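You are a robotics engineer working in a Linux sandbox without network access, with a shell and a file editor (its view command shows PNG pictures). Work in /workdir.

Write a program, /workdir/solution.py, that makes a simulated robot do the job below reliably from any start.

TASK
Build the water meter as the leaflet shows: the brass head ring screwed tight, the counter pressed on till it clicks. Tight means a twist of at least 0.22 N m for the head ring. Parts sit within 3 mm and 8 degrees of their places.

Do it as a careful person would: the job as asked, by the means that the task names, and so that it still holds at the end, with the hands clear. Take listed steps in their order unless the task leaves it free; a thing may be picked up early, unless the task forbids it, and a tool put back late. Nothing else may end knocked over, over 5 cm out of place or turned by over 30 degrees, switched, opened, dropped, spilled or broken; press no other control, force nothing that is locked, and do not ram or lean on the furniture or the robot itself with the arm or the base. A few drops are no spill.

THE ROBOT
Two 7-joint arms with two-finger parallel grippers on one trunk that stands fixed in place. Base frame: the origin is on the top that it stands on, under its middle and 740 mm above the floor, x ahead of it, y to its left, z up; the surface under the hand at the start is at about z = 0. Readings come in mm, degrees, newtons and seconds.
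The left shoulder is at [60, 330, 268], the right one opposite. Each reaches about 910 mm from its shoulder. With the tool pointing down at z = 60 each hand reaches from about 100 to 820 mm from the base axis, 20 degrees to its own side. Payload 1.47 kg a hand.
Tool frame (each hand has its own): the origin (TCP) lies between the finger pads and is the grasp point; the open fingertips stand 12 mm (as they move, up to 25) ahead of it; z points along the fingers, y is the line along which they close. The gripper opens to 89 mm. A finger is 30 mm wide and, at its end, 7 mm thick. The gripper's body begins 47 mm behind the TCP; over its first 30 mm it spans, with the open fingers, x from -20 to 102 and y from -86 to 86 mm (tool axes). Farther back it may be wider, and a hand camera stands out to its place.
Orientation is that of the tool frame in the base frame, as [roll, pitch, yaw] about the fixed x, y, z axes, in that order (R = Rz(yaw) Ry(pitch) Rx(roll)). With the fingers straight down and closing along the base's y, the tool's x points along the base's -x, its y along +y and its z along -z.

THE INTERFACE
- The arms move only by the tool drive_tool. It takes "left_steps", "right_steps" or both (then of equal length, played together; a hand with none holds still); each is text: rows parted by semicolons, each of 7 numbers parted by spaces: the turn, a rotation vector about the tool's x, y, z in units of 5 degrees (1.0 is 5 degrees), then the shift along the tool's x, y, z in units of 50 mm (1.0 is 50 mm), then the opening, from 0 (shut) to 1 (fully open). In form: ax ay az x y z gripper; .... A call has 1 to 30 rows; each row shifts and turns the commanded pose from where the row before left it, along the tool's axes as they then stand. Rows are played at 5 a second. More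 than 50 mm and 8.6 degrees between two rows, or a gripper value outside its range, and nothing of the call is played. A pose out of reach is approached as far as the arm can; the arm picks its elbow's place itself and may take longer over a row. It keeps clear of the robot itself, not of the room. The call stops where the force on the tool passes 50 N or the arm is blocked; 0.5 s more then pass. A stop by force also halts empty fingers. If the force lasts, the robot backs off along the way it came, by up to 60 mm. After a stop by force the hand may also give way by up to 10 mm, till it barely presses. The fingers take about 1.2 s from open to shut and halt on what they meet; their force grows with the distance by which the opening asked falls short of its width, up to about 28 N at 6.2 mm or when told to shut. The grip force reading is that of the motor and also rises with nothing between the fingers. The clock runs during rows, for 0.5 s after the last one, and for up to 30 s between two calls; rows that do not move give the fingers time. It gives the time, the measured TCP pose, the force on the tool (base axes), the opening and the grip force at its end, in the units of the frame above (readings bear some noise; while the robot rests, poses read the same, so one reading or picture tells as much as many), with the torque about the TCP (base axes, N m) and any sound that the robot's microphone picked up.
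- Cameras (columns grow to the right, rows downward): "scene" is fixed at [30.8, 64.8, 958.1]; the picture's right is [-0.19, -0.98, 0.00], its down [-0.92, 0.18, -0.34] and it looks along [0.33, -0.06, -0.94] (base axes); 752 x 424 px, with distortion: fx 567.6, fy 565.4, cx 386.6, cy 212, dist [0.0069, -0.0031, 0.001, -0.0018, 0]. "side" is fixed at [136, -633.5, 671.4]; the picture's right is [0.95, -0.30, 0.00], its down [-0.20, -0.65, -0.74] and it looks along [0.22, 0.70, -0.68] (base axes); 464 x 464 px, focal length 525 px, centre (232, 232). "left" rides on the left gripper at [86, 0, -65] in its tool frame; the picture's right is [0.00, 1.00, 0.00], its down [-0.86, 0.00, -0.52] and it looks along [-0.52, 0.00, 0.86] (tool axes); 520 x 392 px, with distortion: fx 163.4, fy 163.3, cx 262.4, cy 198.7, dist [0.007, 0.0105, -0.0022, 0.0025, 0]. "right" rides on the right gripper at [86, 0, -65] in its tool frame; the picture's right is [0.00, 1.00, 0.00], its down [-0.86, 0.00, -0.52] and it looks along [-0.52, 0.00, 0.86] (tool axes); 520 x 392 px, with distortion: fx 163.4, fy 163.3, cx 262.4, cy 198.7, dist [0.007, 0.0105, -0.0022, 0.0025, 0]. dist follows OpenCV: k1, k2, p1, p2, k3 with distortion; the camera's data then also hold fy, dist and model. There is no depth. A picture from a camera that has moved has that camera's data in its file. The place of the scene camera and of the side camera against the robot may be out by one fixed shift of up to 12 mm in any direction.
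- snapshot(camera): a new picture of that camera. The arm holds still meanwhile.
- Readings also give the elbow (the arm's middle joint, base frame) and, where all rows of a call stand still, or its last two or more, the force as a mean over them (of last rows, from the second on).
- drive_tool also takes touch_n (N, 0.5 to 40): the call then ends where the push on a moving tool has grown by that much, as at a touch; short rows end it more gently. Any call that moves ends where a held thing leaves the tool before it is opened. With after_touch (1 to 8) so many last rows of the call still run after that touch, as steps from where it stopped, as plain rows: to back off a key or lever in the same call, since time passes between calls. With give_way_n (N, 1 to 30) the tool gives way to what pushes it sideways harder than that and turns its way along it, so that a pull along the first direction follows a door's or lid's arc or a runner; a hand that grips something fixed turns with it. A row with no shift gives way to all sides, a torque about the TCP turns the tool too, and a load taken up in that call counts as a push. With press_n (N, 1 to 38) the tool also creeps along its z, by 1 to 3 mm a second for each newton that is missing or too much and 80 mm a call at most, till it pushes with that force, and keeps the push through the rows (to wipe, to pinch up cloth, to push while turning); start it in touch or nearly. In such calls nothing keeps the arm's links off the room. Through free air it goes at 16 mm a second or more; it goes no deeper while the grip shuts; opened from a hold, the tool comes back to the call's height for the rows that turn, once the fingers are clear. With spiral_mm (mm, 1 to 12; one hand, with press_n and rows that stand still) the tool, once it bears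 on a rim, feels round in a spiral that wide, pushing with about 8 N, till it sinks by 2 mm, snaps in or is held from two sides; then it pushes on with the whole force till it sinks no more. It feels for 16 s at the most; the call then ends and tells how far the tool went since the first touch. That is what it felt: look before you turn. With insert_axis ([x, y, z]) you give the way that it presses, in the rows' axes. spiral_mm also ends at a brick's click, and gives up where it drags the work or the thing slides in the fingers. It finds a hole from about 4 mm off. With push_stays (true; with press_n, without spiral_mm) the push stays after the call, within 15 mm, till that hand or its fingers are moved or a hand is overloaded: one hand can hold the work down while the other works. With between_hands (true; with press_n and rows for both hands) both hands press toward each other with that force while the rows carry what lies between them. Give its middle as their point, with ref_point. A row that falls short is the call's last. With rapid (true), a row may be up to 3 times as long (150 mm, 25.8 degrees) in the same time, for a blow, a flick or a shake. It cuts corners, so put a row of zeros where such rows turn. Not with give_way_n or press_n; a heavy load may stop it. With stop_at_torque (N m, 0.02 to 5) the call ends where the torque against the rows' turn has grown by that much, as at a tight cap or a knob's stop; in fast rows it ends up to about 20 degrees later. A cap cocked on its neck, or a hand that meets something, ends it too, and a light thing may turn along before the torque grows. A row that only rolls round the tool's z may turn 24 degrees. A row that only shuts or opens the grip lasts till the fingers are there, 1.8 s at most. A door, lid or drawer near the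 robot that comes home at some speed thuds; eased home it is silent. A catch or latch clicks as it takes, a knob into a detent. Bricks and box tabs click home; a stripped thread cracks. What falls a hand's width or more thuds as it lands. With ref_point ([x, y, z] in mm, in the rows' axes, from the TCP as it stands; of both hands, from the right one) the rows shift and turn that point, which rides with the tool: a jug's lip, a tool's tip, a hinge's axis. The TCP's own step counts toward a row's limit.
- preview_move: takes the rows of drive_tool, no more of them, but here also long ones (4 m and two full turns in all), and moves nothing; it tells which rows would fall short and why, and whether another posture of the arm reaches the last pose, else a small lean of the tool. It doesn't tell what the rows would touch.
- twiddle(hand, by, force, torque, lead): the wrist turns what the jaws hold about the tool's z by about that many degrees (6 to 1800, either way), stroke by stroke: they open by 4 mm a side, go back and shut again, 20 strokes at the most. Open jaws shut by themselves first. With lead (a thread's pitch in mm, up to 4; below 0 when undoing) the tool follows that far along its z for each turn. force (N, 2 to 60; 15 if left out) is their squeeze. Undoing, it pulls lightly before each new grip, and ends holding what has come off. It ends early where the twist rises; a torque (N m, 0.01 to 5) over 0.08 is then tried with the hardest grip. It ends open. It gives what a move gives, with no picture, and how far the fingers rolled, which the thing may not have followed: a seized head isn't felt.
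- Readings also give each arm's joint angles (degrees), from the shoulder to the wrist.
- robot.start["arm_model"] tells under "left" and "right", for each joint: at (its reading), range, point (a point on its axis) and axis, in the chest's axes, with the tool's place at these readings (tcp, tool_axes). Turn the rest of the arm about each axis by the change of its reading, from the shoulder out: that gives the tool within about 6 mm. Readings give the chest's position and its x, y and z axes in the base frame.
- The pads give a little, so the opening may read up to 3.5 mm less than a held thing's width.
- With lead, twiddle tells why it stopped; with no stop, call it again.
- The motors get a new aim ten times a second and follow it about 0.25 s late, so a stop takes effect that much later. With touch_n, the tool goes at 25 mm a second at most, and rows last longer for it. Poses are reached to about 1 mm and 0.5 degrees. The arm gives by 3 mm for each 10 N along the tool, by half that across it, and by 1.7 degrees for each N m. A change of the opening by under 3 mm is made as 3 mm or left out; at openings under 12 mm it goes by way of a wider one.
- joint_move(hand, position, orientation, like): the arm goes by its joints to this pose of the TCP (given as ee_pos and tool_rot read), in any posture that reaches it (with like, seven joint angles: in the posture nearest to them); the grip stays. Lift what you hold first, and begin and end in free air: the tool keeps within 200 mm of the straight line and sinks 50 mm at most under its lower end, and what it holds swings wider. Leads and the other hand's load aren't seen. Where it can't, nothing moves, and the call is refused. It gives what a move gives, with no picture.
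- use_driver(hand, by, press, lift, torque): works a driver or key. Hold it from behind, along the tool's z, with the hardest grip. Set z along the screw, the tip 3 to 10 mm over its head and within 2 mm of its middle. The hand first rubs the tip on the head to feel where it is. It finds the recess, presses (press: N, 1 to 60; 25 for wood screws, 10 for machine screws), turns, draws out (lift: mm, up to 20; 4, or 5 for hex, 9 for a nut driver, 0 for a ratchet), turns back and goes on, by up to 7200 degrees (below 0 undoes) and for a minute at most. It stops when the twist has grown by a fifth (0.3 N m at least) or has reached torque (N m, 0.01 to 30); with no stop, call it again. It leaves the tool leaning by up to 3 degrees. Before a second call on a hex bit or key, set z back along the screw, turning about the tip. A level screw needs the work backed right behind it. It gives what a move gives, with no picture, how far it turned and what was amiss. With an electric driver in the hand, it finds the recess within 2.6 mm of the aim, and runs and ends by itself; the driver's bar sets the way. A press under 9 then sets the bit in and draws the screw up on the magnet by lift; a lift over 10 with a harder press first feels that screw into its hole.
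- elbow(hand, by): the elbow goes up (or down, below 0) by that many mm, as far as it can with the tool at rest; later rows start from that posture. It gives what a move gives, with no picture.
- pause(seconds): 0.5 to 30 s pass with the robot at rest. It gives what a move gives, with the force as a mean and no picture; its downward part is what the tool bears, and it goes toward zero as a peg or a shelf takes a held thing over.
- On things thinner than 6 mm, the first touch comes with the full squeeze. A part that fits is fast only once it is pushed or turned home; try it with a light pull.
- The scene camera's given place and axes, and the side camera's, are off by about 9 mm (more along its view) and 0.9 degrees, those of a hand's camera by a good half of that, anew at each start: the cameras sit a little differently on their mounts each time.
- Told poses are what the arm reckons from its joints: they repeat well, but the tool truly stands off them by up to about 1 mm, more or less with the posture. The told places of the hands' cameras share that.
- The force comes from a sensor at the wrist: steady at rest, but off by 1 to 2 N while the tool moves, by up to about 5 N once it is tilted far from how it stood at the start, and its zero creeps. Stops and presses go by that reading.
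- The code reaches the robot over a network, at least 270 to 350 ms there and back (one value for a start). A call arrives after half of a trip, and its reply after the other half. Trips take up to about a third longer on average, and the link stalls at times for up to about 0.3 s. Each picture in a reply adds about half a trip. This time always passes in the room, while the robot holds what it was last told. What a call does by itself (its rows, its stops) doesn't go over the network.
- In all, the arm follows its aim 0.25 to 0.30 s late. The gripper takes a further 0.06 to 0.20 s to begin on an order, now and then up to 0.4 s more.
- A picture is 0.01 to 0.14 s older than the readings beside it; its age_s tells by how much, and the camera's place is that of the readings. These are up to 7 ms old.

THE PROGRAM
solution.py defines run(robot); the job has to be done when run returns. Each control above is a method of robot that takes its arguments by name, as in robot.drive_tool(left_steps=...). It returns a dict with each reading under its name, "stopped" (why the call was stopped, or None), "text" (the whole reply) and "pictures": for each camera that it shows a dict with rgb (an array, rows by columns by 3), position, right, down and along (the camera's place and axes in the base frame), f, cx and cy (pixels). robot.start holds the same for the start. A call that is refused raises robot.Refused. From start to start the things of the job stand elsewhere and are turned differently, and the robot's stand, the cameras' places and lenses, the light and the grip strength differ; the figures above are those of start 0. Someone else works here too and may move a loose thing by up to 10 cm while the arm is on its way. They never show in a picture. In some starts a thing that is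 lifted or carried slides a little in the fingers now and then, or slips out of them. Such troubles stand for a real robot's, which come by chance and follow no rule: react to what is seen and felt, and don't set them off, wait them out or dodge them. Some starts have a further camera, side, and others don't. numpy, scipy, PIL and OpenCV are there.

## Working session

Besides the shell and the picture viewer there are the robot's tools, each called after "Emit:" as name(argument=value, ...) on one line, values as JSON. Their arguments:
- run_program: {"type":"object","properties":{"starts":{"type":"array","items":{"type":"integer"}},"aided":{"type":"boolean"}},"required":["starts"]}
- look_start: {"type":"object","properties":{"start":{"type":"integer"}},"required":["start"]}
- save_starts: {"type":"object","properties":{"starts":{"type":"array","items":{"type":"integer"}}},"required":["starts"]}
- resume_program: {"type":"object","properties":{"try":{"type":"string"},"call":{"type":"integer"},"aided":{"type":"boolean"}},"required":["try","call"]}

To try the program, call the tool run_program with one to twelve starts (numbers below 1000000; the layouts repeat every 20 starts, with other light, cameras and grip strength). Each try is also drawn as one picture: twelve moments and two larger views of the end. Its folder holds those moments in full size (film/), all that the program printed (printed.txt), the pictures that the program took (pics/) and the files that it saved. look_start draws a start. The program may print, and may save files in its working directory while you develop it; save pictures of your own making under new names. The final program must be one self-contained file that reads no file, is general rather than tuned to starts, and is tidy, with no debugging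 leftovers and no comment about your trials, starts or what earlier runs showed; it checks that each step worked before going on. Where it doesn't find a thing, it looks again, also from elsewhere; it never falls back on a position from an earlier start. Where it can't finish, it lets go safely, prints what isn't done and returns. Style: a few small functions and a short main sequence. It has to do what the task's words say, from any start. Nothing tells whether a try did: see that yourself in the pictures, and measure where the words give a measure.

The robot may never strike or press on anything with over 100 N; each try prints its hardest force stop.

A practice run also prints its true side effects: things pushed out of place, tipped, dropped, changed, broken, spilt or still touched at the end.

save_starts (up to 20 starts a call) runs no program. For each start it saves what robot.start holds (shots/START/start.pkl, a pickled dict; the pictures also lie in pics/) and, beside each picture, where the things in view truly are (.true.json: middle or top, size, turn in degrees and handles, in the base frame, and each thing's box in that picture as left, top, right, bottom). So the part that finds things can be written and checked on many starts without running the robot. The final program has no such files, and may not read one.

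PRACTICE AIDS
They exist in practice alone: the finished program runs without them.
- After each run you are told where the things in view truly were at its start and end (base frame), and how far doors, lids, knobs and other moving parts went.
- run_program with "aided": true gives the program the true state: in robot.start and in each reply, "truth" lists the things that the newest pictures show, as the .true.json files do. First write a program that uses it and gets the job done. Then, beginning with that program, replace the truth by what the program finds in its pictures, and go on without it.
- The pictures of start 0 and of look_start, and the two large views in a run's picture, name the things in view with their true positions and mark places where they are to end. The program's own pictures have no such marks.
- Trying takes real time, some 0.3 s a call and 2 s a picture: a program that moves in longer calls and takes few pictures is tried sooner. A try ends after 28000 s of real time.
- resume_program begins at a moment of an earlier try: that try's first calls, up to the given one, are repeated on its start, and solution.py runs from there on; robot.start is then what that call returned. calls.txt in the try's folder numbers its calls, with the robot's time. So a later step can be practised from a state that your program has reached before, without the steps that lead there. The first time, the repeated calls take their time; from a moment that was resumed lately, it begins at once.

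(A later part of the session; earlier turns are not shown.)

```bash
cd /workdir; wc -l src/*; cat src/a_head.py src/b_vision.py
```

```text
   87 src/a_head.py
  261 src/b_vision.py
  336 src/c_arm.py
  513 src/d_task.py
   42 src/e_debug.py
 1239 total
"""Builds the water meter: finds each part with the hand cameras, stacks it in the body,
screws the head ring tight and presses the counter on. Units: mm, degrees, newtons."""
from collections import namedtuple
from contextlib import suppress
from itertools import islice, product

import cv2
import numpy as np
from scipy.ndimage import maximum_filter
from scipy.sparse import csr_matrix
from scipy.sparse.csgraph import dijkstra
from scipy.spatial.distance import cdist
from scipy.spatial.transform import Rotation as Rot

rng = np.random.default_rng(1)
UP = np.array([0.0, 0.0, 1.0])
OPEN = 88.7

# A part is a pile of tubes (inner radius, outer radius, low, high) about its axis, with circles of
# known colour (radius, height, colour). It is gripped `depth` below its top, where it is `width` wide.
# `seat` is the height of its foot in the finished meter, `hollow` the radius of the opening in its foot,
# and `lies` the tilt at which it lies if it may have toppled.
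Part = namedtuple('Part', 'name tubes colours width depth seat hollow vanes wall lies', defaults=[0, 0, 0, 0])
BODY = Part('body', [(19.5, 23.3, 38, 44.3)], [(21.5, 44.3, 'brass'), (45, 8, 'plate')], 47, 0, 0)
STRAINER = Part('strainer basket', [(16.2, 18.4, 1.5, 33.3)],
                [(18.5, 14, 'slots'), (18.5, 22, 'slots'), (17.4, 33.3, 'white')], 36.4, 8, 20)
CHAMBER = Part('measuring chamber', [(13.7, 15.3, 1.2, 41.8)],
               [(15.3, 20, 'blue'), (7, 41.8, 'blue'), (12, 41.8, 'blue')], 30.6, 8, 22)
IMPELLER = Part('impeller', [(0, 5.4, 42.2, 46.8), (0, 5.4, 21, 42.2)],
                [(5.4, 10, 'red'), (5.4, 28, 'red'), (2.5, 46.8, 'black')], 10.9, 9, 26, vanes=6)
COVER = Part('chamber cover', [(0, 18.1, 8, 10), (0, 9.9, 10, 26.2)],
             [(15, 10, 'slate'), (6, 26.2, 'slate')], 20, 11, 57, 6.5)
SEAL = Part('sealing ring', [(20, 23.3, 2.7, 2.8), (20, 23.3, 2.8, 7.8)], [(21.6, 7.8, 'green')], 3.5, 3, 44, wall=21.7)
HEAD = Part('head ring', [(10.8, 27.4, 0, 34.2)], [(16, 34.2, 'brass'), (24, 34.2, 'brass')], 54.9, 20, 37, 24.3)
COUNTER = Part('counter', [(0, 19.9, 23.9, 24.4), (0, 21.5, 0, 23.9)],
               [(21.5, 8, 'teal'), (21.5, 16, 'teal'), (17, 24.4, 'white')], 42.9, 11, 71, 10.5)
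STEPS = [STRAINER, CHAMBER, IMPELLER, COVER, SEAL, HEAD, COUNTER]

# Where a thing is: its foot, its axes, and how well the pictures bear that out.
Place = namedtuple('Place', 'p R score', defaults=[np.eye(3), 0.0])


class Stuck(Exception):
    """A step did not work out."""


class Slipped(Exception):
    """The part has left the fingers."""


def height(part):
    return max(tube[3] for tube in part.tubes)


def brims(part):
    """Radius and height of the circles that bound a part."""
    return [(outer, z) for _, outer, *ends in part.tubes + [(0, 11, 0, 18)] * bool(part.vanes) for z in ends]


def lowest(part, R):
    """How far below its foot the part reaches when it is turned like this."""
    return max(0, *[r * np.hypot(*R[2, :2]) - z * R[2, 2] for r, z in brims(part)])


def middle(part, place):
    return place.p + place.R[:, 2] * height(part) / 2


def fallen(part):
    """A part that may have toppled: it is known from all sides, and gripped round its widest."""
    if part.wall:
        return part
    tubes = part.tubes + [(0, 13.3, 0, 8)] * (part is COVER)
    _, outer, low, high = tubes[-1]
    return part._replace(tubes=tubes, colours=[*part.colours, (outer, (low + high) / 2, part.colours[0][2])],
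                         width=24 if part.vanes else 2 * max(tube[1] for tube in tubes), depth=height(part) - 19,
                         lies=116 if part is COVER else 90)


def tip(opening):
    """How far the fingertips stand ahead of the TCP."""
    return np.sqrt(55 ** 2 - (opening / 2 - 8.9) ** 2) - 30.0


def turned(vector):
    return Rot.from_rotvec(vector, degrees=True).as_matrix()


# ---------------------------------------------------------------- seeing

# Middle and spread of log brightness, log red/green, log blue/green and log local contrast, against the table.
COLOURS = {
    'brass': ((-0.3, 0.26, -0.85, 0), (0.9, 0.18, 0.35, 99)), 'plate': ((-0.65, -0.07, 0.12, 0), (0.35, 0.1, 0.12, 99)),
    'blue': ((-1.0, -0.58, 0.6, 0), (0.9, 0.45, 0.3, 99)), 'red': ((-1.5, 1.05, 0.1, 0), (0.9, 0.42, 0.4, 99)),
    'green': ((-0.6, -0.7, -0.46, 0), (0.8, 0.35, 0.17, 99)), 'teal': ((-0.85, -0.52, -0.05, 0), (0.7, 0.24, 0.13, 99)),
    'black': ((-1.35, 0, 0.03, 0), (0.5, 0.15, 0.15, 99)), 'white': ((0.4, 0, 0, 0), (0.4, 0.08, 0.09, 99)),
    'slots': ((-0.15, 0.03, -0.04, -2.3), (0.35, 0.07, 0.09, 0.9)), 'slate': ((-1.25, 0.01, 0.04, 0), (0.7, 0.06, 0.06, 99))}
FINGER_EDGES = [((-11, 0.15, -2.4), (11, 0.15, -2.4)), ((-14.5, 0.15, -30), (-14.5, 0.15, -5)),
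                ((15.5, 7.05, -4.5), (15.5, 7.05, -14)), ((15.2, 2.5, -3), (15.2, 5.5, -3))]
CAMERA_AT = np.array([86.0, 0.0, -65.0])
CAMERA_AXES = turned([0, -31.13, 0]) @ turned([0, 0, 90])


def likeness(tone, colour):
    mean, spread = np.float32(COLOURS[colour])
    return np.exp(-0.5 * np.square((tone - mean) / spread).sum(-1))


def log_colours(rgb):
    red, green, blue = np.moveaxis(np.log(np.maximum(rgb, 0) + 4), -1, 0)
    return np.stack([green, red - green, blue - green], -1)


def grey_point(pictures):
    """A camera's colour cast: the commonest tint in its pictures is the table's."""
    tints = np.vstack([log_colours(cv2.resize(np.float32(p['rgb'][:230]), (100, 50), interpolation=cv2.INTER_AREA))
                       .reshape(-1, 3)[:, 1:] for p in pictures])
    tint = np.zeros(2)
    for reach in (0.3, 0.15, 0.1, 0.07, 0.05, 0.04, 0.04, 0.04):
        tint = np.median(tints[np.linalg.norm(tints - tint, axis=1) < reach], 0)
    return tint


class View:
    """A hand camera's picture, straightened, with its edge directions and colours."""

    def __init__(self, picture, opening, mount=np.zeros(6), tint=(0, 0)):
        told = np.array([picture['right'], picture['down'], picture['along']]).T
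        self.eye, self.R = picture['position'] + told @ mount[:3], told @ turned(mount[3:])
        self.tool = told @ CAMERA_AXES.T
        self.tcp, self.opening = picture['position'] - self.tool @ CAMERA_AT, opening
        K = np.array([[picture['f'], 0, picture['cx'] - 0.5], [0, picture.get('fy', picture['f']), picture['cy'] - 0.5],
                      [0, 0, 1]])
        self.K = K * [[2], [2], [1]]
        size = tuple(2 * n for n in picture['rgb'].shape[1::-1])
        maps = cv2.initUndistortRectifyMap(K, np.array(picture.get('dist', [0] * 5), float), None, self.K, size, cv2.CV_32FC1)
        rgb = cv2.remap(np.float32(picture['rgb']), *maps, cv2.INTER_CUBIC, borderMode=cv2.BORDER_REPLICATE)
        rgb = cv2.GaussianBlur(rgb, (0, 0), 1)
        self.rgb = rgb  #DBG
        gx, gy = cv2.Scharr(rgb, -1, 1, 0), cv2.Scharr(rgb, -1, 0, 1)
        energy = (gx * gx + gy * gy).sum(2)
        usual = cv2.GaussianBlur(energy, (0, 0), 6) + 6 * np.median(energy[::4, ::4])
        edges = np.dstack([(gx * gx - gy * gy).sum(2) / usual, (2 * gx * gy).sum(2) / usual])
        self.edges = [cv2.GaussianBlur(edges, (0, 0), 3) * 2, edges]
        tone = log_colours(rgb)
        tone -= np.float32([np.median(tone[:460:4, ::4, 0]), *tint])
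        detail = np.square(tone[..., 0] - cv2.GaussianBlur(tone[..., 0], (0, 0), 3))
        self.tone = np.dstack([tone, np.log(cv2.GaussianBlur(detail, (0, 0), 3) + 1e-5) / 2])
        self.free = self.without_hand(cv2.remap(np.ones(picture['rgb'].shape[:2], np.float32), *maps, cv2.INTER_NEAREST))

    def without_hand(self, free):
        """Clears the mask where the hand is in the way."""
        y, z = self.opening / 2, tip(self.opening)
        blade = [(x, *yz) for x in (-15, 15.5) for yz in ((y, z - 2.5), (y + 7, z - 2.5), (y, z - 40), (y + 9, z - 40))]
        link = [(x, *yz) for x in (-15, 12) for yz in ((y + 4, z - 20), (y + 12, z - 20), (y, z - 50), (y + 18, z - 42),
                                                       (52, -70), (5, -70))]
        palm = [(25, y, z) for z in (-47, -90) for y in (-45, 45)]
        for shape in (blade, link, np.multiply(blade, [1, -1, 1]), np.multiply(link, [1, -1, 1]), palm):
            cv2.fillConvexPoly(free, cv2.convexHull(np.int32(self.project(shape @ self.tool.T + self.tcp))), 0)
        return cv2.erode(free, np.ones((7, 7)))

    def project(self, X):
        P = np.float32(X - self.eye) @ np.float32(self.K @ self.R.T).T
        return P[..., :2] / np.maximum(P[..., 2:], 1)

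    def placed(self, held):
        """Where a thing stands that has this place in the tool's frame."""
        return Place(self.tcp + self.tool @ held.p, self.tool @ held.R)

    def sample(self, image, X):
        return cv2.remap(image, self.project(X), None, cv2.INTER_LINEAR)

    def match(self, X, T, sharp=True):
        """How strongly the picture has edges through the points X that run along T."""
        uv = self.project(X)
        du, dv = np.moveaxis(self.project(X + T) - uv, -1, 0)
        field = cv2.remap(self.edges[sharp], uv, None, cv2.INTER_LINEAR)
        return ((dv * dv - du * du) * field[..., 0] - 2 * du * dv * field[..., 1]) / (du * du + dv * dv + 1e-6)


def climb(score, spread, count=200, rounds=12):
    """Cross-entropy search for the parameters that score best, on blurred edges first."""
    mean, cov, limit = np.zeros(len(spread)), np.diag(np.square(spread, dtype=float)), np.multiply(spread, 3)
    for k in range(rounds):
        trials = np.clip(rng.multivariate_normal(mean, cov, count * (3 if k == 0 else 1)), -limit, limit)
        best = trials[np.argsort(-score(trials, k > 3))[:count // 10]]
        mean, cov = best.mean(0), 0.75 * np.cov(best.T) + 0.25 * cov
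    return mean


def line(a, b, step=1.5):
    """Points and their directions."""
    X = np.linspace(a, b, max(6, int(np.linalg.norm(np.subtract(b, a)) / step)))
    return np.c_[X, np.tile((X[1] - X[0]) / np.linalg.norm(X[1] - X[0]), (len(X), 1))]


def circle(r, z, step=1.5):
    a = np.linspace(0, 2 * np.pi, max(8, int(2 * np.pi * r / step)), endpoint=False)
    return np.c_[r * np.cos(a), r * np.sin(a), 0 * a + z, -np.sin(a), np.cos(a), 0 * a]


def rims(part):
    """Points all round a part."""
    return np.vstack([circle(r, z, 6) for r, z in brims(part)])[:, :3]


def find_mount(view):
    """How the camera sits on the hand (shift and turn in its own axes), from the fingers in its picture."""
    E = np.vstack([line(a, b) for a, b in FINGER_EDGES]) + [0, view.opening / 2, tip(view.opening), 0, 0, 0]
    E = np.vstack([E, E * [1, -1, 1, 1, -1, 1]])
    X, T = (E[:, :3] - CAMERA_AT) @ CAMERA_AXES, E[:, 3:] @ CAMERA_AXES

    def score(mounts, sharp):
        back = turned(mounts[:, 3:]) @ view.R.T
        return (view.match((X - mounts[:, None, :3]) @ back + view.eye, T @ back, sharp).mean(1)
                - 0.1 * np.square(mounts[:, 3:]).sum(1))
    return climb(score, [4, 4, 6, 0.3, 0.3, 0.3], 300, 20)


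def outline(part, eye):
    """Edge points, directions and weights of a part as seen from `eye`; creases weigh less than silhouettes."""
    pieces = []
    for inner, outer, low, high in part.tubes:
        openings = [(inner * (eye[2] > high), high, -1), (part.hollow * (eye[2] < low == 0), low, -1)]
        for r, z, facing in ((outer, high, eye[2] > high), (outer, low, eye[2] < low), *openings):
            C = circle(r, z)[:999 if r else 0]
            pieces.append(np.c_[C, np.where(facing * ((eye - C[:, :3])[:, :2] * C[:, :2]).sum(1) > 0, 0.4, 1)])
        if np.hypot(*eye[:2]) > 1.5 * outer and high - low > 3:
            for a in np.arctan2(eye[1], eye[0]) + np.array([-1, 1]) * np.arccos(outer / np.hypot(*eye[:2])):
                L = line(*[(outer * np.cos(a), outer * np.sin(a), z) for z in (low + 1, high - 1)], 2.5)
                pieces.append(np.c_[L, np.ones(len(L))])
    for k in range(part.vanes):
        corners = np.array([(8, 0, 0), (12.4, 0, 0), (12.4, 0, 18), (8, 0, 18)]) @ turned(UP * 360 * k / part.vanes)
        L = np.vstack([line(a, b) for a, b in zip(corners, corners[1:])])
        pieces.append(np.c_[L, np.full(len(L), 0.35)])
    return np.vstack(pieces)


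def in_sight(view, X, things):
    """Which points are in the picture and hidden neither by the hand nor by the (part, place) things."""
    rays = view.eye - X
    rays = X[:, None] + (rays / np.linalg.norm(rays, axis=1)[:, None])[:, None] * np.arange(1, 90)[:, None]
    seen = view.sample(view.free, X[None])[0] > 0.5
    for part, place in things:
        local = (rays - place.p) @ place.R
        r, z = np.hypot(local[..., 0], local[..., 1]), local[..., 2]
        for inner, outer, low, high in part.tubes:
            bore = 1.02 * inner * ((view.eye - place.p) @ place.R[:, 2] > high)
            seen &= ~((r >= bore) & (r < outer - 0.3) & (z > low + 0.3) & (z < high - 0.3)).any(1)
    return seen


def scorer(view, part, place, others):
    """A function that tells how well the part's edges and colours fit the picture at many places near this one."""
    def visible(points):
        return points[in_sight(view, points[:, :3] @ place.R.T + place.p, [(part, place), *others])]
    E = visible(outline(part, (view.eye - place.p) @ place.R))
    spots = [(visible(circle(r, z, 4))[:, :3], colour) for r, z, colour in part.colours]
    spots = [(S, colour) for S, colour in spots if len(S) > 2]

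    def score(p, R, sharp, colour_weight):
        if len(E) < 20 or not spots:
            return np.zeros(len(p))
        Rt = R.transpose(0, 2, 1)
        edge = view.match(E[:, :3] @ Rt + p[:, None], E[:, 3:6] @ Rt, sharp) @ E[:, 6] / (E[:, 6].sum() + 8)
        hues = [likeness(view.sample(view.tone, S @ Rt + p[:, None]), colour).mean(1) for S, colour in spots]
        return (edge + (0.4 if sharp else 1)) * np.exp(colour_weight * np.log(np.add(hues, 0.02)).mean(0))
    return score


def fit(views, part, place, spread, others=(), axes=np.eye(3), colour_weight=0.3, pivot=None):
    """The best place near this one; `spread` says how far it may shift along and turn about the axes.
    Colour leads the way and counts in the score, but the edges alone settle the place."""
    scores = [scorer(view, part, place, others) for view in views]
    hub = place.R[:, 2] * (part.tubes[0][2] + height(part)) / 2 if pivot is None else pivot - place.p

    def moved(steps):
        turn = turned(steps[:, 3:5] @ axes[:, :2].T)
        return (place.p + hub + steps[:, :3] @ axes.T - turn @ hub,
                turn @ place.R @ turned(steps[:, 5:] * UP))

    def score(steps, sharp, weight):
        return np.mean([s(*moved(steps), sharp, weight) for s in scores], 0)
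    step = climb(lambda steps, sharp: score(steps, sharp, colour_weight - 0.3 * sharp), [*spread, 20 * bool(part.vanes)])
    p, R = moved(step[None])
    return Place(p[0], R[0], score(step[None], True, colour_weight)[0])


def candidates(view, part, level=3.0, count=6):
    """Spots at this level where the part's colours lie as they should."""
    grid = np.stack(np.meshgrid(np.arange(-90, 560, 2.5), np.arange(-690, 690, 2.5), [level]), -1)[:, :, 0]
    distance = np.hypot(*np.ogrid[-55:56:2.5, -55:56:2.5])
    total = 1
    for r, z, colour in part.colours:
        ring = np.exp(-0.5 * np.square((distance - r) / 2))
        hue = likeness(view.sample(view.tone, grid + UP * z), colour) * view.sample(view.free, grid + UP * z)
        total = total * np.maximum(cv2.filter2D(hue, -1, ring / ring.sum()), 0) ** (1 / len(part.colours))
    peaks = (total == maximum_filter(total, 11)) & (total > 0.1)
    return list(grid[peaks][np.argsort(-total[peaks])[:count]])


def ranked(places):
    return sorted(places, key=lambda place: -place.score)


def best(places):
    return max(places, key=lambda place: place.score, default=Place(np.zeros(3)))


def restings(views, part, spot, others):
    """Fits of a part that rests at the spot, the best first: upright or, if it may have toppled, in any way."""
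    if not part.lies:
        return [fit(views, part, Place(spot * [1, 1, 0] + UP * 3), [5, 5, 0, 0, 0], others, colour_weight=0.7)]
    found = []
    for R in Rot.from_euler('yz', [(0, 0), (180, 0), *product([part.lies], range(0, 360, 30))], degrees=True).as_matrix():
        start = Place((spot - R[:, 2] * height(part) / 2) * [1, 1, 0] + UP * (3 + lowest(part, R)), R)
        found.append(fit(views, part, start, [*(4.5 - 3 * np.abs(R[2])), 6, 6], others, R, colour_weight=0.7))
    return ranked(found)


def refined(views, part, place, others):
    """Follows the fit to where the part lies, also if it leans on something."""
    for _ in range(3):
        place = best([place, fit(views, part, place, [2, 2, 2, 7, 7], others, place.R, colour_weight=0.7)])
    return place


def openness(views, part, place):
    """How much shading the pictures show in the mouth of a cup; its closed foot would look plain."""
    ticks = np.linspace(-0.55, 0.55, 12) * part.tubes[0][0]
    X = np.stack(np.meshgrid(ticks, ticks, [height(part)]), -1)[:, :, 0] @ place.R.T + place.p
    total = 0
    for view in views:
        ray = view.eye - X[6, 6]
        shading = cv2.resize(view.sample(view.tone, X)[..., 0], (3, 3), interpolation=cv2.INTER_AREA).std()
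        total += max(0, ray @ place.R[:, 2] / np.linalg.norm(ray)) ** 2 * (min(shading, 0.08) - 0.04)
    return total


def sightings(view, part, others=(), hints=()):
    """Places where the part may be in this picture."""
    blob = part._replace(colours=[(6, 14, part.colours[0][2])]) if part.lies else part
    found = []
    for spot in [*hints, *candidates(view, blob)]:
        place = restings([view], part, spot, others)[0]
        shown = view.sample(view.free, rims(part)[None] @ place.R.T + place.p).mean()
        found.append(place._replace(score=place.score * shown ** 2))
    return found
```

```bash
cd /workdir; cat src/d_task.py
```

```text
# ---------------------------------------------------------------- the job

SURVEY = [(300, 320, 180), (300, 80, 90), (220, 150, 180), (260, 430, 180)]
FOUND, SEEN, FLATTEST = 0.7, 0.8, -62
RESTS = {SEAL.name: 67, HEAD.name: 41, COUNTER.name: 73}


class Cell:
    """The robot and what it knows of the table."""

    def __init__(self, robot):
        self.robot, self.trunk = robot, np.vstack([beads(*capsule) for capsule in TRUNK])
        self.arms = [Arm(self, 'left'), Arm(self, 'right')]
        self.front, self.half_width, self.centre, self.built = 410, 630, np.zeros(3), [BODY]
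        self.places, self.homes, self.tried, self.handled = {}, {}, [], False

    def other(self, arm):
        return self.arms[arm is self.arms[0]]

    def meter(self):
        """What is built so far, as one part, and its place."""
        tubes = [(a, b, low + part.seat, high + part.seat) for part in self.built for a, b, low, high in part.tubes]
        colours = [(r, z + part.seat, colour) for part in self.built for r, z, colour in part.colours[-1:]]
        return BODY._replace(tubes=tubes, colours=BODY.colours[:1] + colours), Place(self.centre)

    def todo(self):
        return STEPS[len(self.built) - 1:]

    def top(self):
        return height(self.meter()[0])

    def obstacles(self):
        loose = [(*place.p[:2], 25, 30) for place in self.places.values()]
        return np.array(loose + [(*self.centre[:2], self.top() - 25, 28)])

    def free_arm(self, p):
        """The arm on that side of the meter, with the other one out of its way."""
        arm = self.arms[int(p[1] < self.centre[1])]
        park(self.other(arm))
        return arm


def park(arm):
    spot = np.array([290, 490 * arm.outward, 270])
    if np.linalg.norm(arm.p - spot) > 20:
        arm.visit(spot, [90, 135, 180, 225, 270])


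def survey(cell, nudge=0):
    """Looks over the whole table with both hands, and sets their cameras' mounts from the fingers."""
    views = []
    for arm in cell.arms:
        park(cell.other(arm))
        arm.set_grip(OPEN)
        pictures = []
        for x, y, yaw in SURVEY:
            arm.visit(np.array([x, y * arm.outward, 200]), [yaw * arm.outward + nudge + d for d in (-10, 0, 10)])
            pictures.append(arm.picture())
        arm.mount = np.median([find_mount(View(picture, arm.width)) for picture in pictures], 0)
        arm.tint = grey_point(pictures)
        views += [View(picture, arm.width, arm.mount, arm.tint) for picture in pictures]
        log('mount', arm.side, arm.mount, arm.tint)  #DBG
    return views


def loose(cell, views, part, hints=()):
    """Places where the part may be, other than those of the robot, the meter and the other parts; the likeliest first."""
    taken = [(cell.centre, 45), (np.zeros(3), 55), *[(arm.chain.points[0], 55) for arm in cell.arms]]
    taken += [(place.p, 25) for name, place in cell.places.items() if name != part.name]
    found = [place for view in views for place in sightings(view, part, [cell.meter()], hints)
             if place.p[0] < cell.front + 30 or not part.lies]
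    for place in ranked(found):
        if all(np.hypot(*(middle(part, place) - spot)[:2]) > radius for spot, radius in taken):
            taken.append((middle(part, place), 25))
            yield place


def set_up(cell, attempt):
    """Finds the meter's body and the loose parts, and from them the space between the leaflet and the side walls."""
    for arm in cell.arms:
        arm.go(np.array([min(arm.p[0], 380), arm.p[1], max(arm.p[2], 280)]))
    views = survey(cell, 25 * attempt)
    body = best([place for view in views for place in sightings(view, BODY)])
    compare('survey', BODY, body)  #DBG
    if body.score < FOUND:
        raise Stuck('the meter is not to be found')
    cell.centre, cell.half_width = body.p * [1, 1, 0], 840
    for part in reversed(STEPS):
        cell.places[part.name] = best(loose(cell, views, part))
        compare('survey', part, cell.places[part.name])  #DBG
    cell.homes = dict(cell.places)
    cell.front = max(cell.centre[0] + 135, *[place.p[0] + 35 for place in cell.places.values()])


def guesses(cell, part, attempt):
    """Where to look for a part: where it was seen last, then wherever new surveys show something like it."""
    if cell.places[part.name].score > 0 and attempt not in (3, 6):
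        yield cell.places[part.name]
    for _ in range(2):
        yield from islice(loose(cell, survey(cell, rng.uniform(-40, 40)), part), 6 if part.lies else 3)


def examine(cell, arm, view, part, place):
    """Looks at a part that may have toppled from three sides, to see how it rests."""
    spot, views, yaws = middle(part, place) * [1, 1, 0], [view], YAWS
    for _ in range(3):
        with suppress(Stuck):
            arm.visit(spot + UP * 115, yaws, (30, 15), floor=105)
            views.append(arm.look())
            yaws = yaws[facing(yaws)[:, :, 1] @ arm.R[:, 1] < 0.25]
    others = [cell.meter()]
    place = best([refined(views, part, start, others) for start in restings(views, part, spot, others)[:3]])
    if part.name in (STRAINER.name, CHAMBER.name):
        reverse = place._replace(p=2 * middle(part, place) - place.p, R=place.R * [-1, 1, -1])
        log('   open', openness(views, part, place), openness(views, part, reverse))  #DBG
        place = max(place, reverse, key=lambda way: openness(views, part, way))
    compare('rests', part, place, views, len(views), place.R[:, 2])  #DBG
    return place


def find(cell, part, attempt):
    """Brings a hand over the loose part; gives that arm, its view and the part's place."""
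    for guess in guesses(cell, part, attempt):
        spot = middle(part, guess) * [1, 1, 0]
        arm = cell.free_arm(spot)
        with suppress(Stuck):
            arm.visit(spot + UP * 135)
        view = arm.look()
        for place in loose(cell, [view], part, [spot]):
            if place.score > 0.4: compare('find', part, place, [view])  #DBG
            if place.score > FOUND and np.linalg.norm(place.p - spot) < 130:
                place = examine(cell, arm, view, part, place) if part.lies else place
                if place.score > FOUND:
                    cell.places[part.name], cell.front = place, max(cell.front, place.p[0] + 35)
                    return arm, view, place
    raise Stuck(f'the {part.name} is not to be found')


def grip_spot(part, place):
    return place.p + place.R[:, 2] * (height(part) - part.depth)


def toppled(place):
    return place.R[2, 2] < 0.7


def grips(part, place):
    """Ways to take a part, the best first: the tool's lean, and the TCP's offset from the grip spot in tool axes.
    The soft seal is pinched by its wall, with the corners of the fingers, so that it stays round."""
    if part.wall:
        return [(lean, np.array([13.5, side * part.wall, 1 - tip(part.width)]))
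                for lean in (-25, -35, -45, -55) for side in (1, -1)]
    if toppled(place):
        space = grip_spot(part, place)[2] - place.p[2] + lowest(part, place.R) - 2.5
        return [(lean, UP * (min(10, space - abs(lean) / 4) - tip(part.width))) for lean in (25, 15, 5, -5, -20)]
    return [(lean, -UP * (tip(part.width) + abs(lean) / 8)) for lean in (0, 6, -6, 12, -12, 18, -18, 25)]


def clutter(view, part, place, yaws, opening, offset):
    """For each yaw, how much the picture shows (a rim, a neighbour) where the fingers would come down."""
    sides, reach = ([np.sign(offset[1])], 12) if part.wall else ([1, -1], 18)
    feet = np.array([(x, offset[1] + side * (opening / 2 + y), 0)
                     for side in sides for y in range(-1, 12, 3) for x in range(-reach, reach + 1, 3)])
    X = feet @ facing(yaws).transpose(0, 2, 1) + grip_spot(part, place)
    return np.linalg.norm(view.sample(view.edges[0], X), axis=-1).mean(1)


def approach(cell, arm, view, part, place):
    """Chooses a grip unlike those that were tried, from which the way to the meter is short; a lying part is taken
    with its top toward the camera if it can be. Goes to a pose above and beside the grip, and gives its axes and offset."""
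    arm.set_grip(part.width + (10 if part.wall else 16))
    ways = grips(part, place)
    yaws, backward = YAWS, 0
    if abs(place.R[2, 2]) < 0.7:
        yaws, backward = np.degrees(np.arctan2(place.R[1, 2], place.R[0, 2])) + np.array([180, 0]), np.array([0, 3000])
    spot, lean = (place.p + UP * 15, FLATTEST) if toppled(place) else (cell.centre + UP * 125, ways[0][0])
    onward = arm.postures(np.tile(spot, (len(YAWS), 1, 1)), facing(YAWS, lean))[0]
    options, cheapest = [], np.inf
    for rank, ((lean, offset), aside) in enumerate(product(ways, (55 * arm.roomward(place.p), UP * 35))):
        R = facing(yaws, lean)
        p = grip_spot(part, place) + R @ offset
        trouble = 60 * rank + backward + 1500 * clutter(view, part, place, yaws, arm.grip, offset)
        trouble += sum(500 * ((R * tried).sum((1, 2)) > 2.7) for tried in cell.tried)
        q, k, price = arm.postures(np.stack([p + aside + UP * 62, p + UP * 50, p], 1), R)
        price += trouble[k] + 4 * np.maximum(cdist(q * JOINT_WEIGHT, onward * JOINT_WEIGHT).min(1, initial=300) - 110, 0)
        options.append((q, R[k], np.tile(offset, (len(k), 1)), price))
        cheapest = price.min(initial=cheapest)
        if cheapest < trouble.min() - 330:
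            break
    q, R, offsets, price = map(np.concatenate, zip(*options))
    chosen = arm.travel(q, price, floor=115)
    log('approach', arm.side, 'tried', len(options), 'trouble', trouble.min().round(), trouble.max().round(), 'price', price[chosen].round(), R[chosen][:, 2], offsets[chosen], 'room', arm.room(arm.q[None]), arm.q.round(), cdist(arm.q[None] * JOINT_WEIGHT, onward * JOINT_WEIGHT).min(initial=999).round())  #DBG
    cell.tried.append(R[chosen])
    return R[chosen], offsets[chosen]


def measure(cell, views, part, place):
    """The place of a loose part from several pictures; it is taken to be level unless a tilt fits clearly better."""
    others = [cell.meter()]
    start = place if toppled(place) else Place(place.p * [1, 1, 0] + UP * 3)
    level = fit(views, part, start, [2.5, 2.5, 1.2, 0, 0], others)
    tilted = fit(views, part, level, [1.5, 1.5, 1.5, 6, 6], others, level.R)
    place = tilted if tilted.score > 1.2 * level.score else level
    each = [fit([view], part, place, [0.4, 0.4, 0, 0, 0], others).score for view in views]
    compare('level', part, level, views, np.round(each, 2), round(tilted.score / level.score, 2))  #DBG
    if place is tilted: compare('tilted', part, tilted)  #DBG
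    if min(each) < SEEN:
        raise Stuck(f'the {part.name} has moved')
    cell.places[part.name] = place
    return place


def take(cell, arm, view, part, place):
    """Grips the part and lifts it."""
    R, offset = approach(cell, arm, view, part, place)
    views = [arm.look()]
    arm.go(grip_spot(part, place) + R @ offset + UP * 50, R)
    views.append(arm.look())
    place = measure(cell, views, part, place)
    goal = grip_spot(part, place) + R @ offset
    arm.shift(goal + UP * 35 - arm.p)
    short = arm.home_in(goal)
    log('down', (arm.p - goal).round(1))  #DBG
    if short > (12 if toppled(place) else 1.5):
        raise Stuck(f'the fingers met something on the way to the {part.name}')
    view = arm.look()
    place = measure(cell, views + [view], part, place)
    mark('grip', cell, part)  #DBG
    cell.handled = True
    arm.set_grip(0)
    arm.set_grip(0)
    x, _, z = place.R[:, 2] @ view.tool
    arm.held = Place((place.p - view.tcp) @ view.tool * [1, 0, 1] - offset * [0, 1, 0], turned([0, np.degrees(np.arctan2(x, z)), 0]))
    check_grip(arm, part)
    arm.rise(arm.p[2] + max(cell.top(), 55) + 15 - place.p[2] + lowest(part, place.R), step=10)
    check_grip(arm, part)


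def set_down(cell, arm, part):
    """Stands the held part where it was taken from, or else where it stood at first."""
    for place in (cell.places[part.name], cell.homes[part.name]):
        with suppress(Stuck):
            carry(cell, arm, part, middle(part, place) * [1, 1, 0] + UP * 3)
            cell.places[part.name] = place
            break
    arm.home_in(arm.p - UP * (arm.foot()[2] + 10), step=4)
    release(cell, arm, part)


def pick(cell, part, attempt):
    """Takes the part, after standing it up in quarter turns if it has toppled; gives the arm that holds it."""
    shape = fallen(part) if cell.handled or attempt > 1 else part
    for turns in range(4):
        arm, view, place = find(cell, shape, 0 if turns else attempt)
        if not toppled(place):
            take(cell, arm, view, part, place)
            return arm
        take(cell, arm, view, shape, place)
        set_down(cell, arm, shape)
    raise Stuck(f'the {part.name} does not stand up')


def check_grip(arm, part):
    if abs(arm.width - part.width) > (2.5 if part.wall else 4.5):
        raise Stuck(f'the {part.name} is not gripped as it should be')


def in_hand(arm, view, part):
    """Checks that the part is still held, and follows it if it has slid down; gives its place.
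    A seal that has slid hangs aslant, and has to be taken anew."""
    check_grip(arm, part)
    place, pinch = view.placed(arm.held), view.tcp + view.tool @ (grip_spot(part, arm.held) * [1, 0, 1])
    same = fit([view], part, place, [0.7, 0.7, 0, 0, 0])
    slid = fit([view], part, place, [0.7, 0.7, 4, *[8 * bool(part.wall)] * 2], pivot=pinch)
    compare('same', part, same, [view]); compare('slid', part, slid, [view])  #DBG
    now = slid if slid.score > (1.3 if part.wall else 1.15) * same.score else same
    if now.score < 0.5 or (part.wall and now is slid):
        raise Stuck(f'the {part.name} has shifted in the fingers')
    arm.held = Place((now.p - view.tcp) @ view.tool, view.tool.T @ now.R)
    return now


def find_meter(cell, view, others=()):
    """Finds the axis of what is built so far, and searches the picture if it is not where it was."""
    meter, place = cell.meter()
    found = fit([view], meter, place, [2, 2, 0, 0, 0], others)
    compare('meter', BODY, found, [view], model=meter)  #DBG
    if found.score < FOUND:
        spots = [spot * [1, 1, 0] for part in (BODY, cell.built[-1]) for spot in candidates(view, part, part.seat)]
        found = best([fit([view], meter, Place(spot), [4, 4, 0, 0, 0], others) for spot in spots])
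        compare('meter2', BODY, found, [view], model=meter)  #DBG
    if found.score < FOUND:
        raise Stuck('the meter is not to be seen')
    cell.centre = found.p


def carry(cell, arm, part, spot, back=0):
    """Brings the held part over the spot, or so far short of it that the camera sees the spot.
    It turns the part upright, or as near to that as the hand can lean."""
    lean = max(FLATTEST, lean_of(arm.held.R[:, 2]))
    R = facing(YAWS, lean)
    down = spot - R @ middle(part, arm.held) + UP * (lowest(part, R[0] @ arm.held.R) + (R[0] @ arm.held.R)[2, 2] * height(part) / 2)
    over = down + UP * (max(cell.top(), 55) + 15 - spot[2])
    q, _, price = arm.postures(np.stack([over - R[:, :, 0] * [back, back, 0], over, down], 1), R)
    arm.travel(q, price, floor=over[0, 2] - 8, tilt=abs(lean) + 30)


def lower(arm, part, level):
    """Lowers the held part till it touches, feeling for the way in if it meets a rim; tells whether it got home."""
    def miss():
        check_grip(arm, part)
        log('   miss', (arm.foot()[2] - level).round(1))  #DBG
        return arm.foot()[2] - level
    arm.shift(-UP * (miss() + 7), step=2, touch_n=3)
    if miss() > 3:
        arm.drive([[0] * 6] * 3, press_n=6, spiral_mm=4, insert_axis=(-arm.R[2]).tolist())
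    return -5 < miss() < (10 if part in (STRAINER, CHAMBER) else 5)


def hang(arm, part, level):
    """Lowers the seal as far as the fingers go, round the cover's stub; from there it drops onto its seat."""
    arm.home_in(arm.p + UP * (level - arm.foot()[2]), step=2)
    check_grip(arm, part)
    log('   hang', (arm.foot()[2] - level).round(1))  #DBG
    return arm.foot()[2] < level + 8


def insert(cell, arm, part):
    """Lines the part up with the meter by sight and sets it in."""
    for _ in range(3):
        carry(cell, arm, part, cell.centre + UP * part.seat, back=40)
        view = arm.look()
        now = in_hand(arm, view, part)
        find_meter(cell, view, [(part, now)])
        step = cell.centre + UP * (cell.top() + 5) - now.p
        if np.hypot(*step[:2]) < 60:
            arm.home_in(view.tcp + step, step=5)
            mark('lower', cell, part)  #DBG
            if (hang if part.wall else lower)(arm, part, RESTS.get(part.name, part.seat)):
                return
            arm.shift(UP * (cell.top() + 15 - arm.foot()[2]), step=5)
    raise Stuck(f'the {part.name} does not go in')


def release(cell, arm, part):
    truly(arm, part, 'release')  #DBG
    arm.set_grip(max(part.width, arm.width) + (4 if part.wall else 12))
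    arm.held = None
    arm.rise(cell.top() + 70)


def hover(cell, arm, low, R=facing(YAWS)):
    """Brings the empty hand over the meter, with its wrist free to roll, so that it can come down to `low`."""
    q, k, price = arm.postures(np.tile(cell.centre + UP * [[[cell.top() + 75], [low]]], (len(R), 1, 1)), R)
    return R[k[arm.travel(q, price + np.abs(q[:, 6]))]]


def in_place(cell, views, part):
    """How well the pictures show the part on its seat."""
    place = fit(views, part, Place(cell.centre + UP * part.seat), [1, 1, 1.5, 0, 0], [cell.meter()], colour_weight=1)
    compare('seated', part, place, views)  #DBG
    return place.score


def caught(cell, views):
    """The best fit of a seal that hangs aslant on the cover's flange."""
    slants = [(way, turned(np.cross(way, UP) * 27)) for way in circle(1, 0)[:, :3]]
    return best([fit(views, SEAL, Place(cell.centre - 3 * way + UP * 63 - 4 * R[:, 2], R), [1, 1, 0.7, 3, 3],
                     [cell.meter()], colour_weight=1) for way, R in slants])


def unhook(cell, arm, seal):
    """Levels the caught seal with one finger, while the other pushes it from behind to the middle, where it drops."""
    side = np.degrees(np.arctan2(-seal.R[1, 2], -seal.R[0, 2]))
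    way = turned(UP * side)[:, 0]
    arm.set_grip(44)
    R = hover(cell, arm, 92, turned(np.cross(way, UP) * 6) @ facing(side + np.array([90, -90])))
    start = cell.centre - 10 * way + UP * 67.5 - R[:, 2] * tip(44)
    arm.shift(start + UP * 20 - arm.p)
    arm.home_in(start, step=1.5)
    truly(arm, SEAL, 'level')  #DBG
    arm.shift(9 * way, step=1)
    truly(arm, SEAL, 'pushed')  #DBG
    arm.rise(cell.top() + 70)


def settle_seal(cell, arm):
    """Looks at the seal from two sides and frees it if it has caught; tells whether it is on the meter."""
    for _ in range(4):
        R = hover(cell, arm, cell.top() + 75)
        views = [arm.look()]
        hover(cell, arm, cell.top() + 75, turned(np.outer(range(120, 250, 20), UP)) @ R)
        views.append(arm.look())
        level, seal = in_place(cell, views, SEAL), caught(cell, views)
        compare('caught', SEAL, seal, views)  #DBG
        if seal.score < max(0.5, level):
            return level > 0.3
        unhook(cell, arm, seal)
    return True


def seated(cell, arm, part):
    """Looks down on the meter and tells whether the part is in its place."""
    if part is SEAL:
        return settle_seal(cell, arm)
    arm.shift(-arm.R[:, 0] * [40, 40, 0])
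    return in_place(cell, [arm.look()], part) > (0.5 if part is COVER else 0.2)


def tighten(cell, arm):
    """Screws the head ring down until the twist has risen."""
    level = HEAD.seat + height(HEAD) - 15 + tip(HEAD.width)
    arm.set_grip(HEAD.width + 12)
    hover(cell, arm, level)
    view = arm.look()
    ring = fit([view], HEAD, Place(cell.centre + UP * RESTS[HEAD.name]), [2, 2, 1.5, 0, 0])
    compare('ring', HEAD, ring, [view])  #DBG
    if arm.home_in(ring.p * [1, 1, 0] + UP * level, step=4) > 3:
        raise Stuck('the fingers do not get round the head ring')
    for _ in range(3):
        arm.read(cell.robot.twiddle(hand=arm.side, by=1500, force=20, torque=0.35, lead=1.25))
        arm.aim = arm.p, arm.R
        if 'twist' in (arm.reply['stopped'] or ''):
            break
    else:
        raise Stuck('the head ring does not get tight')
    release(cell, arm, HEAD)


def click(cell, arm):
    """Presses on the middle of the counter with the shut fingers until it clicks."""
    level = RESTS[COUNTER.name] + height(COUNTER) + tip(0)
    arm.set_grip(0)
    hover(cell, arm, level)
    view = arm.look()
    counter = fit([view], COUNTER, Place(cell.centre + UP * RESTS[COUNTER.name]), [2, 2, 1, 0, 0])
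    compare('counter', COUNTER, counter, [view])  #DBG
    arm.shift((counter.p - view.tcp) * [1, 1, 0])
    arm.shift(UP * (level - 6 - arm.p[2]), step=3, touch_n=3)
    for force in (24, 31, 38):
        if 'snap' not in arm.sounds:
            arm.drive([[0] * 6] * 6, press_n=force)
            log('pressed', force, arm.p, arm.reply[arm.side + '_ft_force'], arm.reply['text'].split('clock')[0][:300])  #DBG
    arm.aim = arm.p, arm.R
    arm.rise(cell.top() + 90)
    truly(arm, COUNTER, 'clicked')  #DBG
    if 'snap' not in arm.sounds:
        raise Stuck('the counter does not click')


def build(cell, attempt):
    """Puts the next part on the meter, unless an earlier attempt has left it there, and fastens it."""
    part = cell.todo()[0]
    mark('build', cell, part)  #DBG
    if attempt:
        arm = cell.free_arm(cell.places[part.name].p)
        hover(cell, arm, cell.top() + 75)
    if not (attempt and seated(cell, arm, part)):
        if attempt and part is HEAD:
            settle_seal(cell, arm)
        arm = pick(cell, part, attempt)
        arm.sounds = ''
        insert(cell, arm, part)
        release(cell, arm, part)
        if not seated(cell, arm, part):
            raise Stuck(f'the {part.name} does not sit in its place')
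    mark('fasten', cell, part)  #DBG
    if part is HEAD:
        tighten(cell, arm)
    if part is COUNTER:
        click(cell, arm)
    cell.built.append(part)
    cell.tried, cell.handled = [], False
    del cell.places[part.name]


def let_go(cell):
    """Sets a part that is still held back where it stood, and lifts the hands."""
    for arm in cell.arms:
        if arm.held:
            set_down(cell, arm, cell.todo()[0])
        arm.rise(cell.top() + 70)


def withdraw(cell, _):
    let_go(cell)
    for arm in cell.arms:
        park(arm)


def persist(cell, step):
    """Runs a step, and starts it anew when it goes wrong; tells whether it worked in the end."""
    for attempt in range(8):
        try:
            if attempt:
                let_go(cell)
            step(cell, attempt)
            return True
        except (Stuck, Slipped, cell.robot.Refused) as trouble:
            print(f'Setback: {trouble}.')
            log('STUCK', trouble)  #DBG
    return False


def run(robot):
    cell = Cell(robot)
    going = persist(cell, set_up)
    while going and cell.todo():
        going = persist(cell, build)
    persist(cell, withdraw)
    print('Not done: ' + ', '.join(part.name for part in cell.todo()) if cell.todo() else 'The meter is built.')
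```

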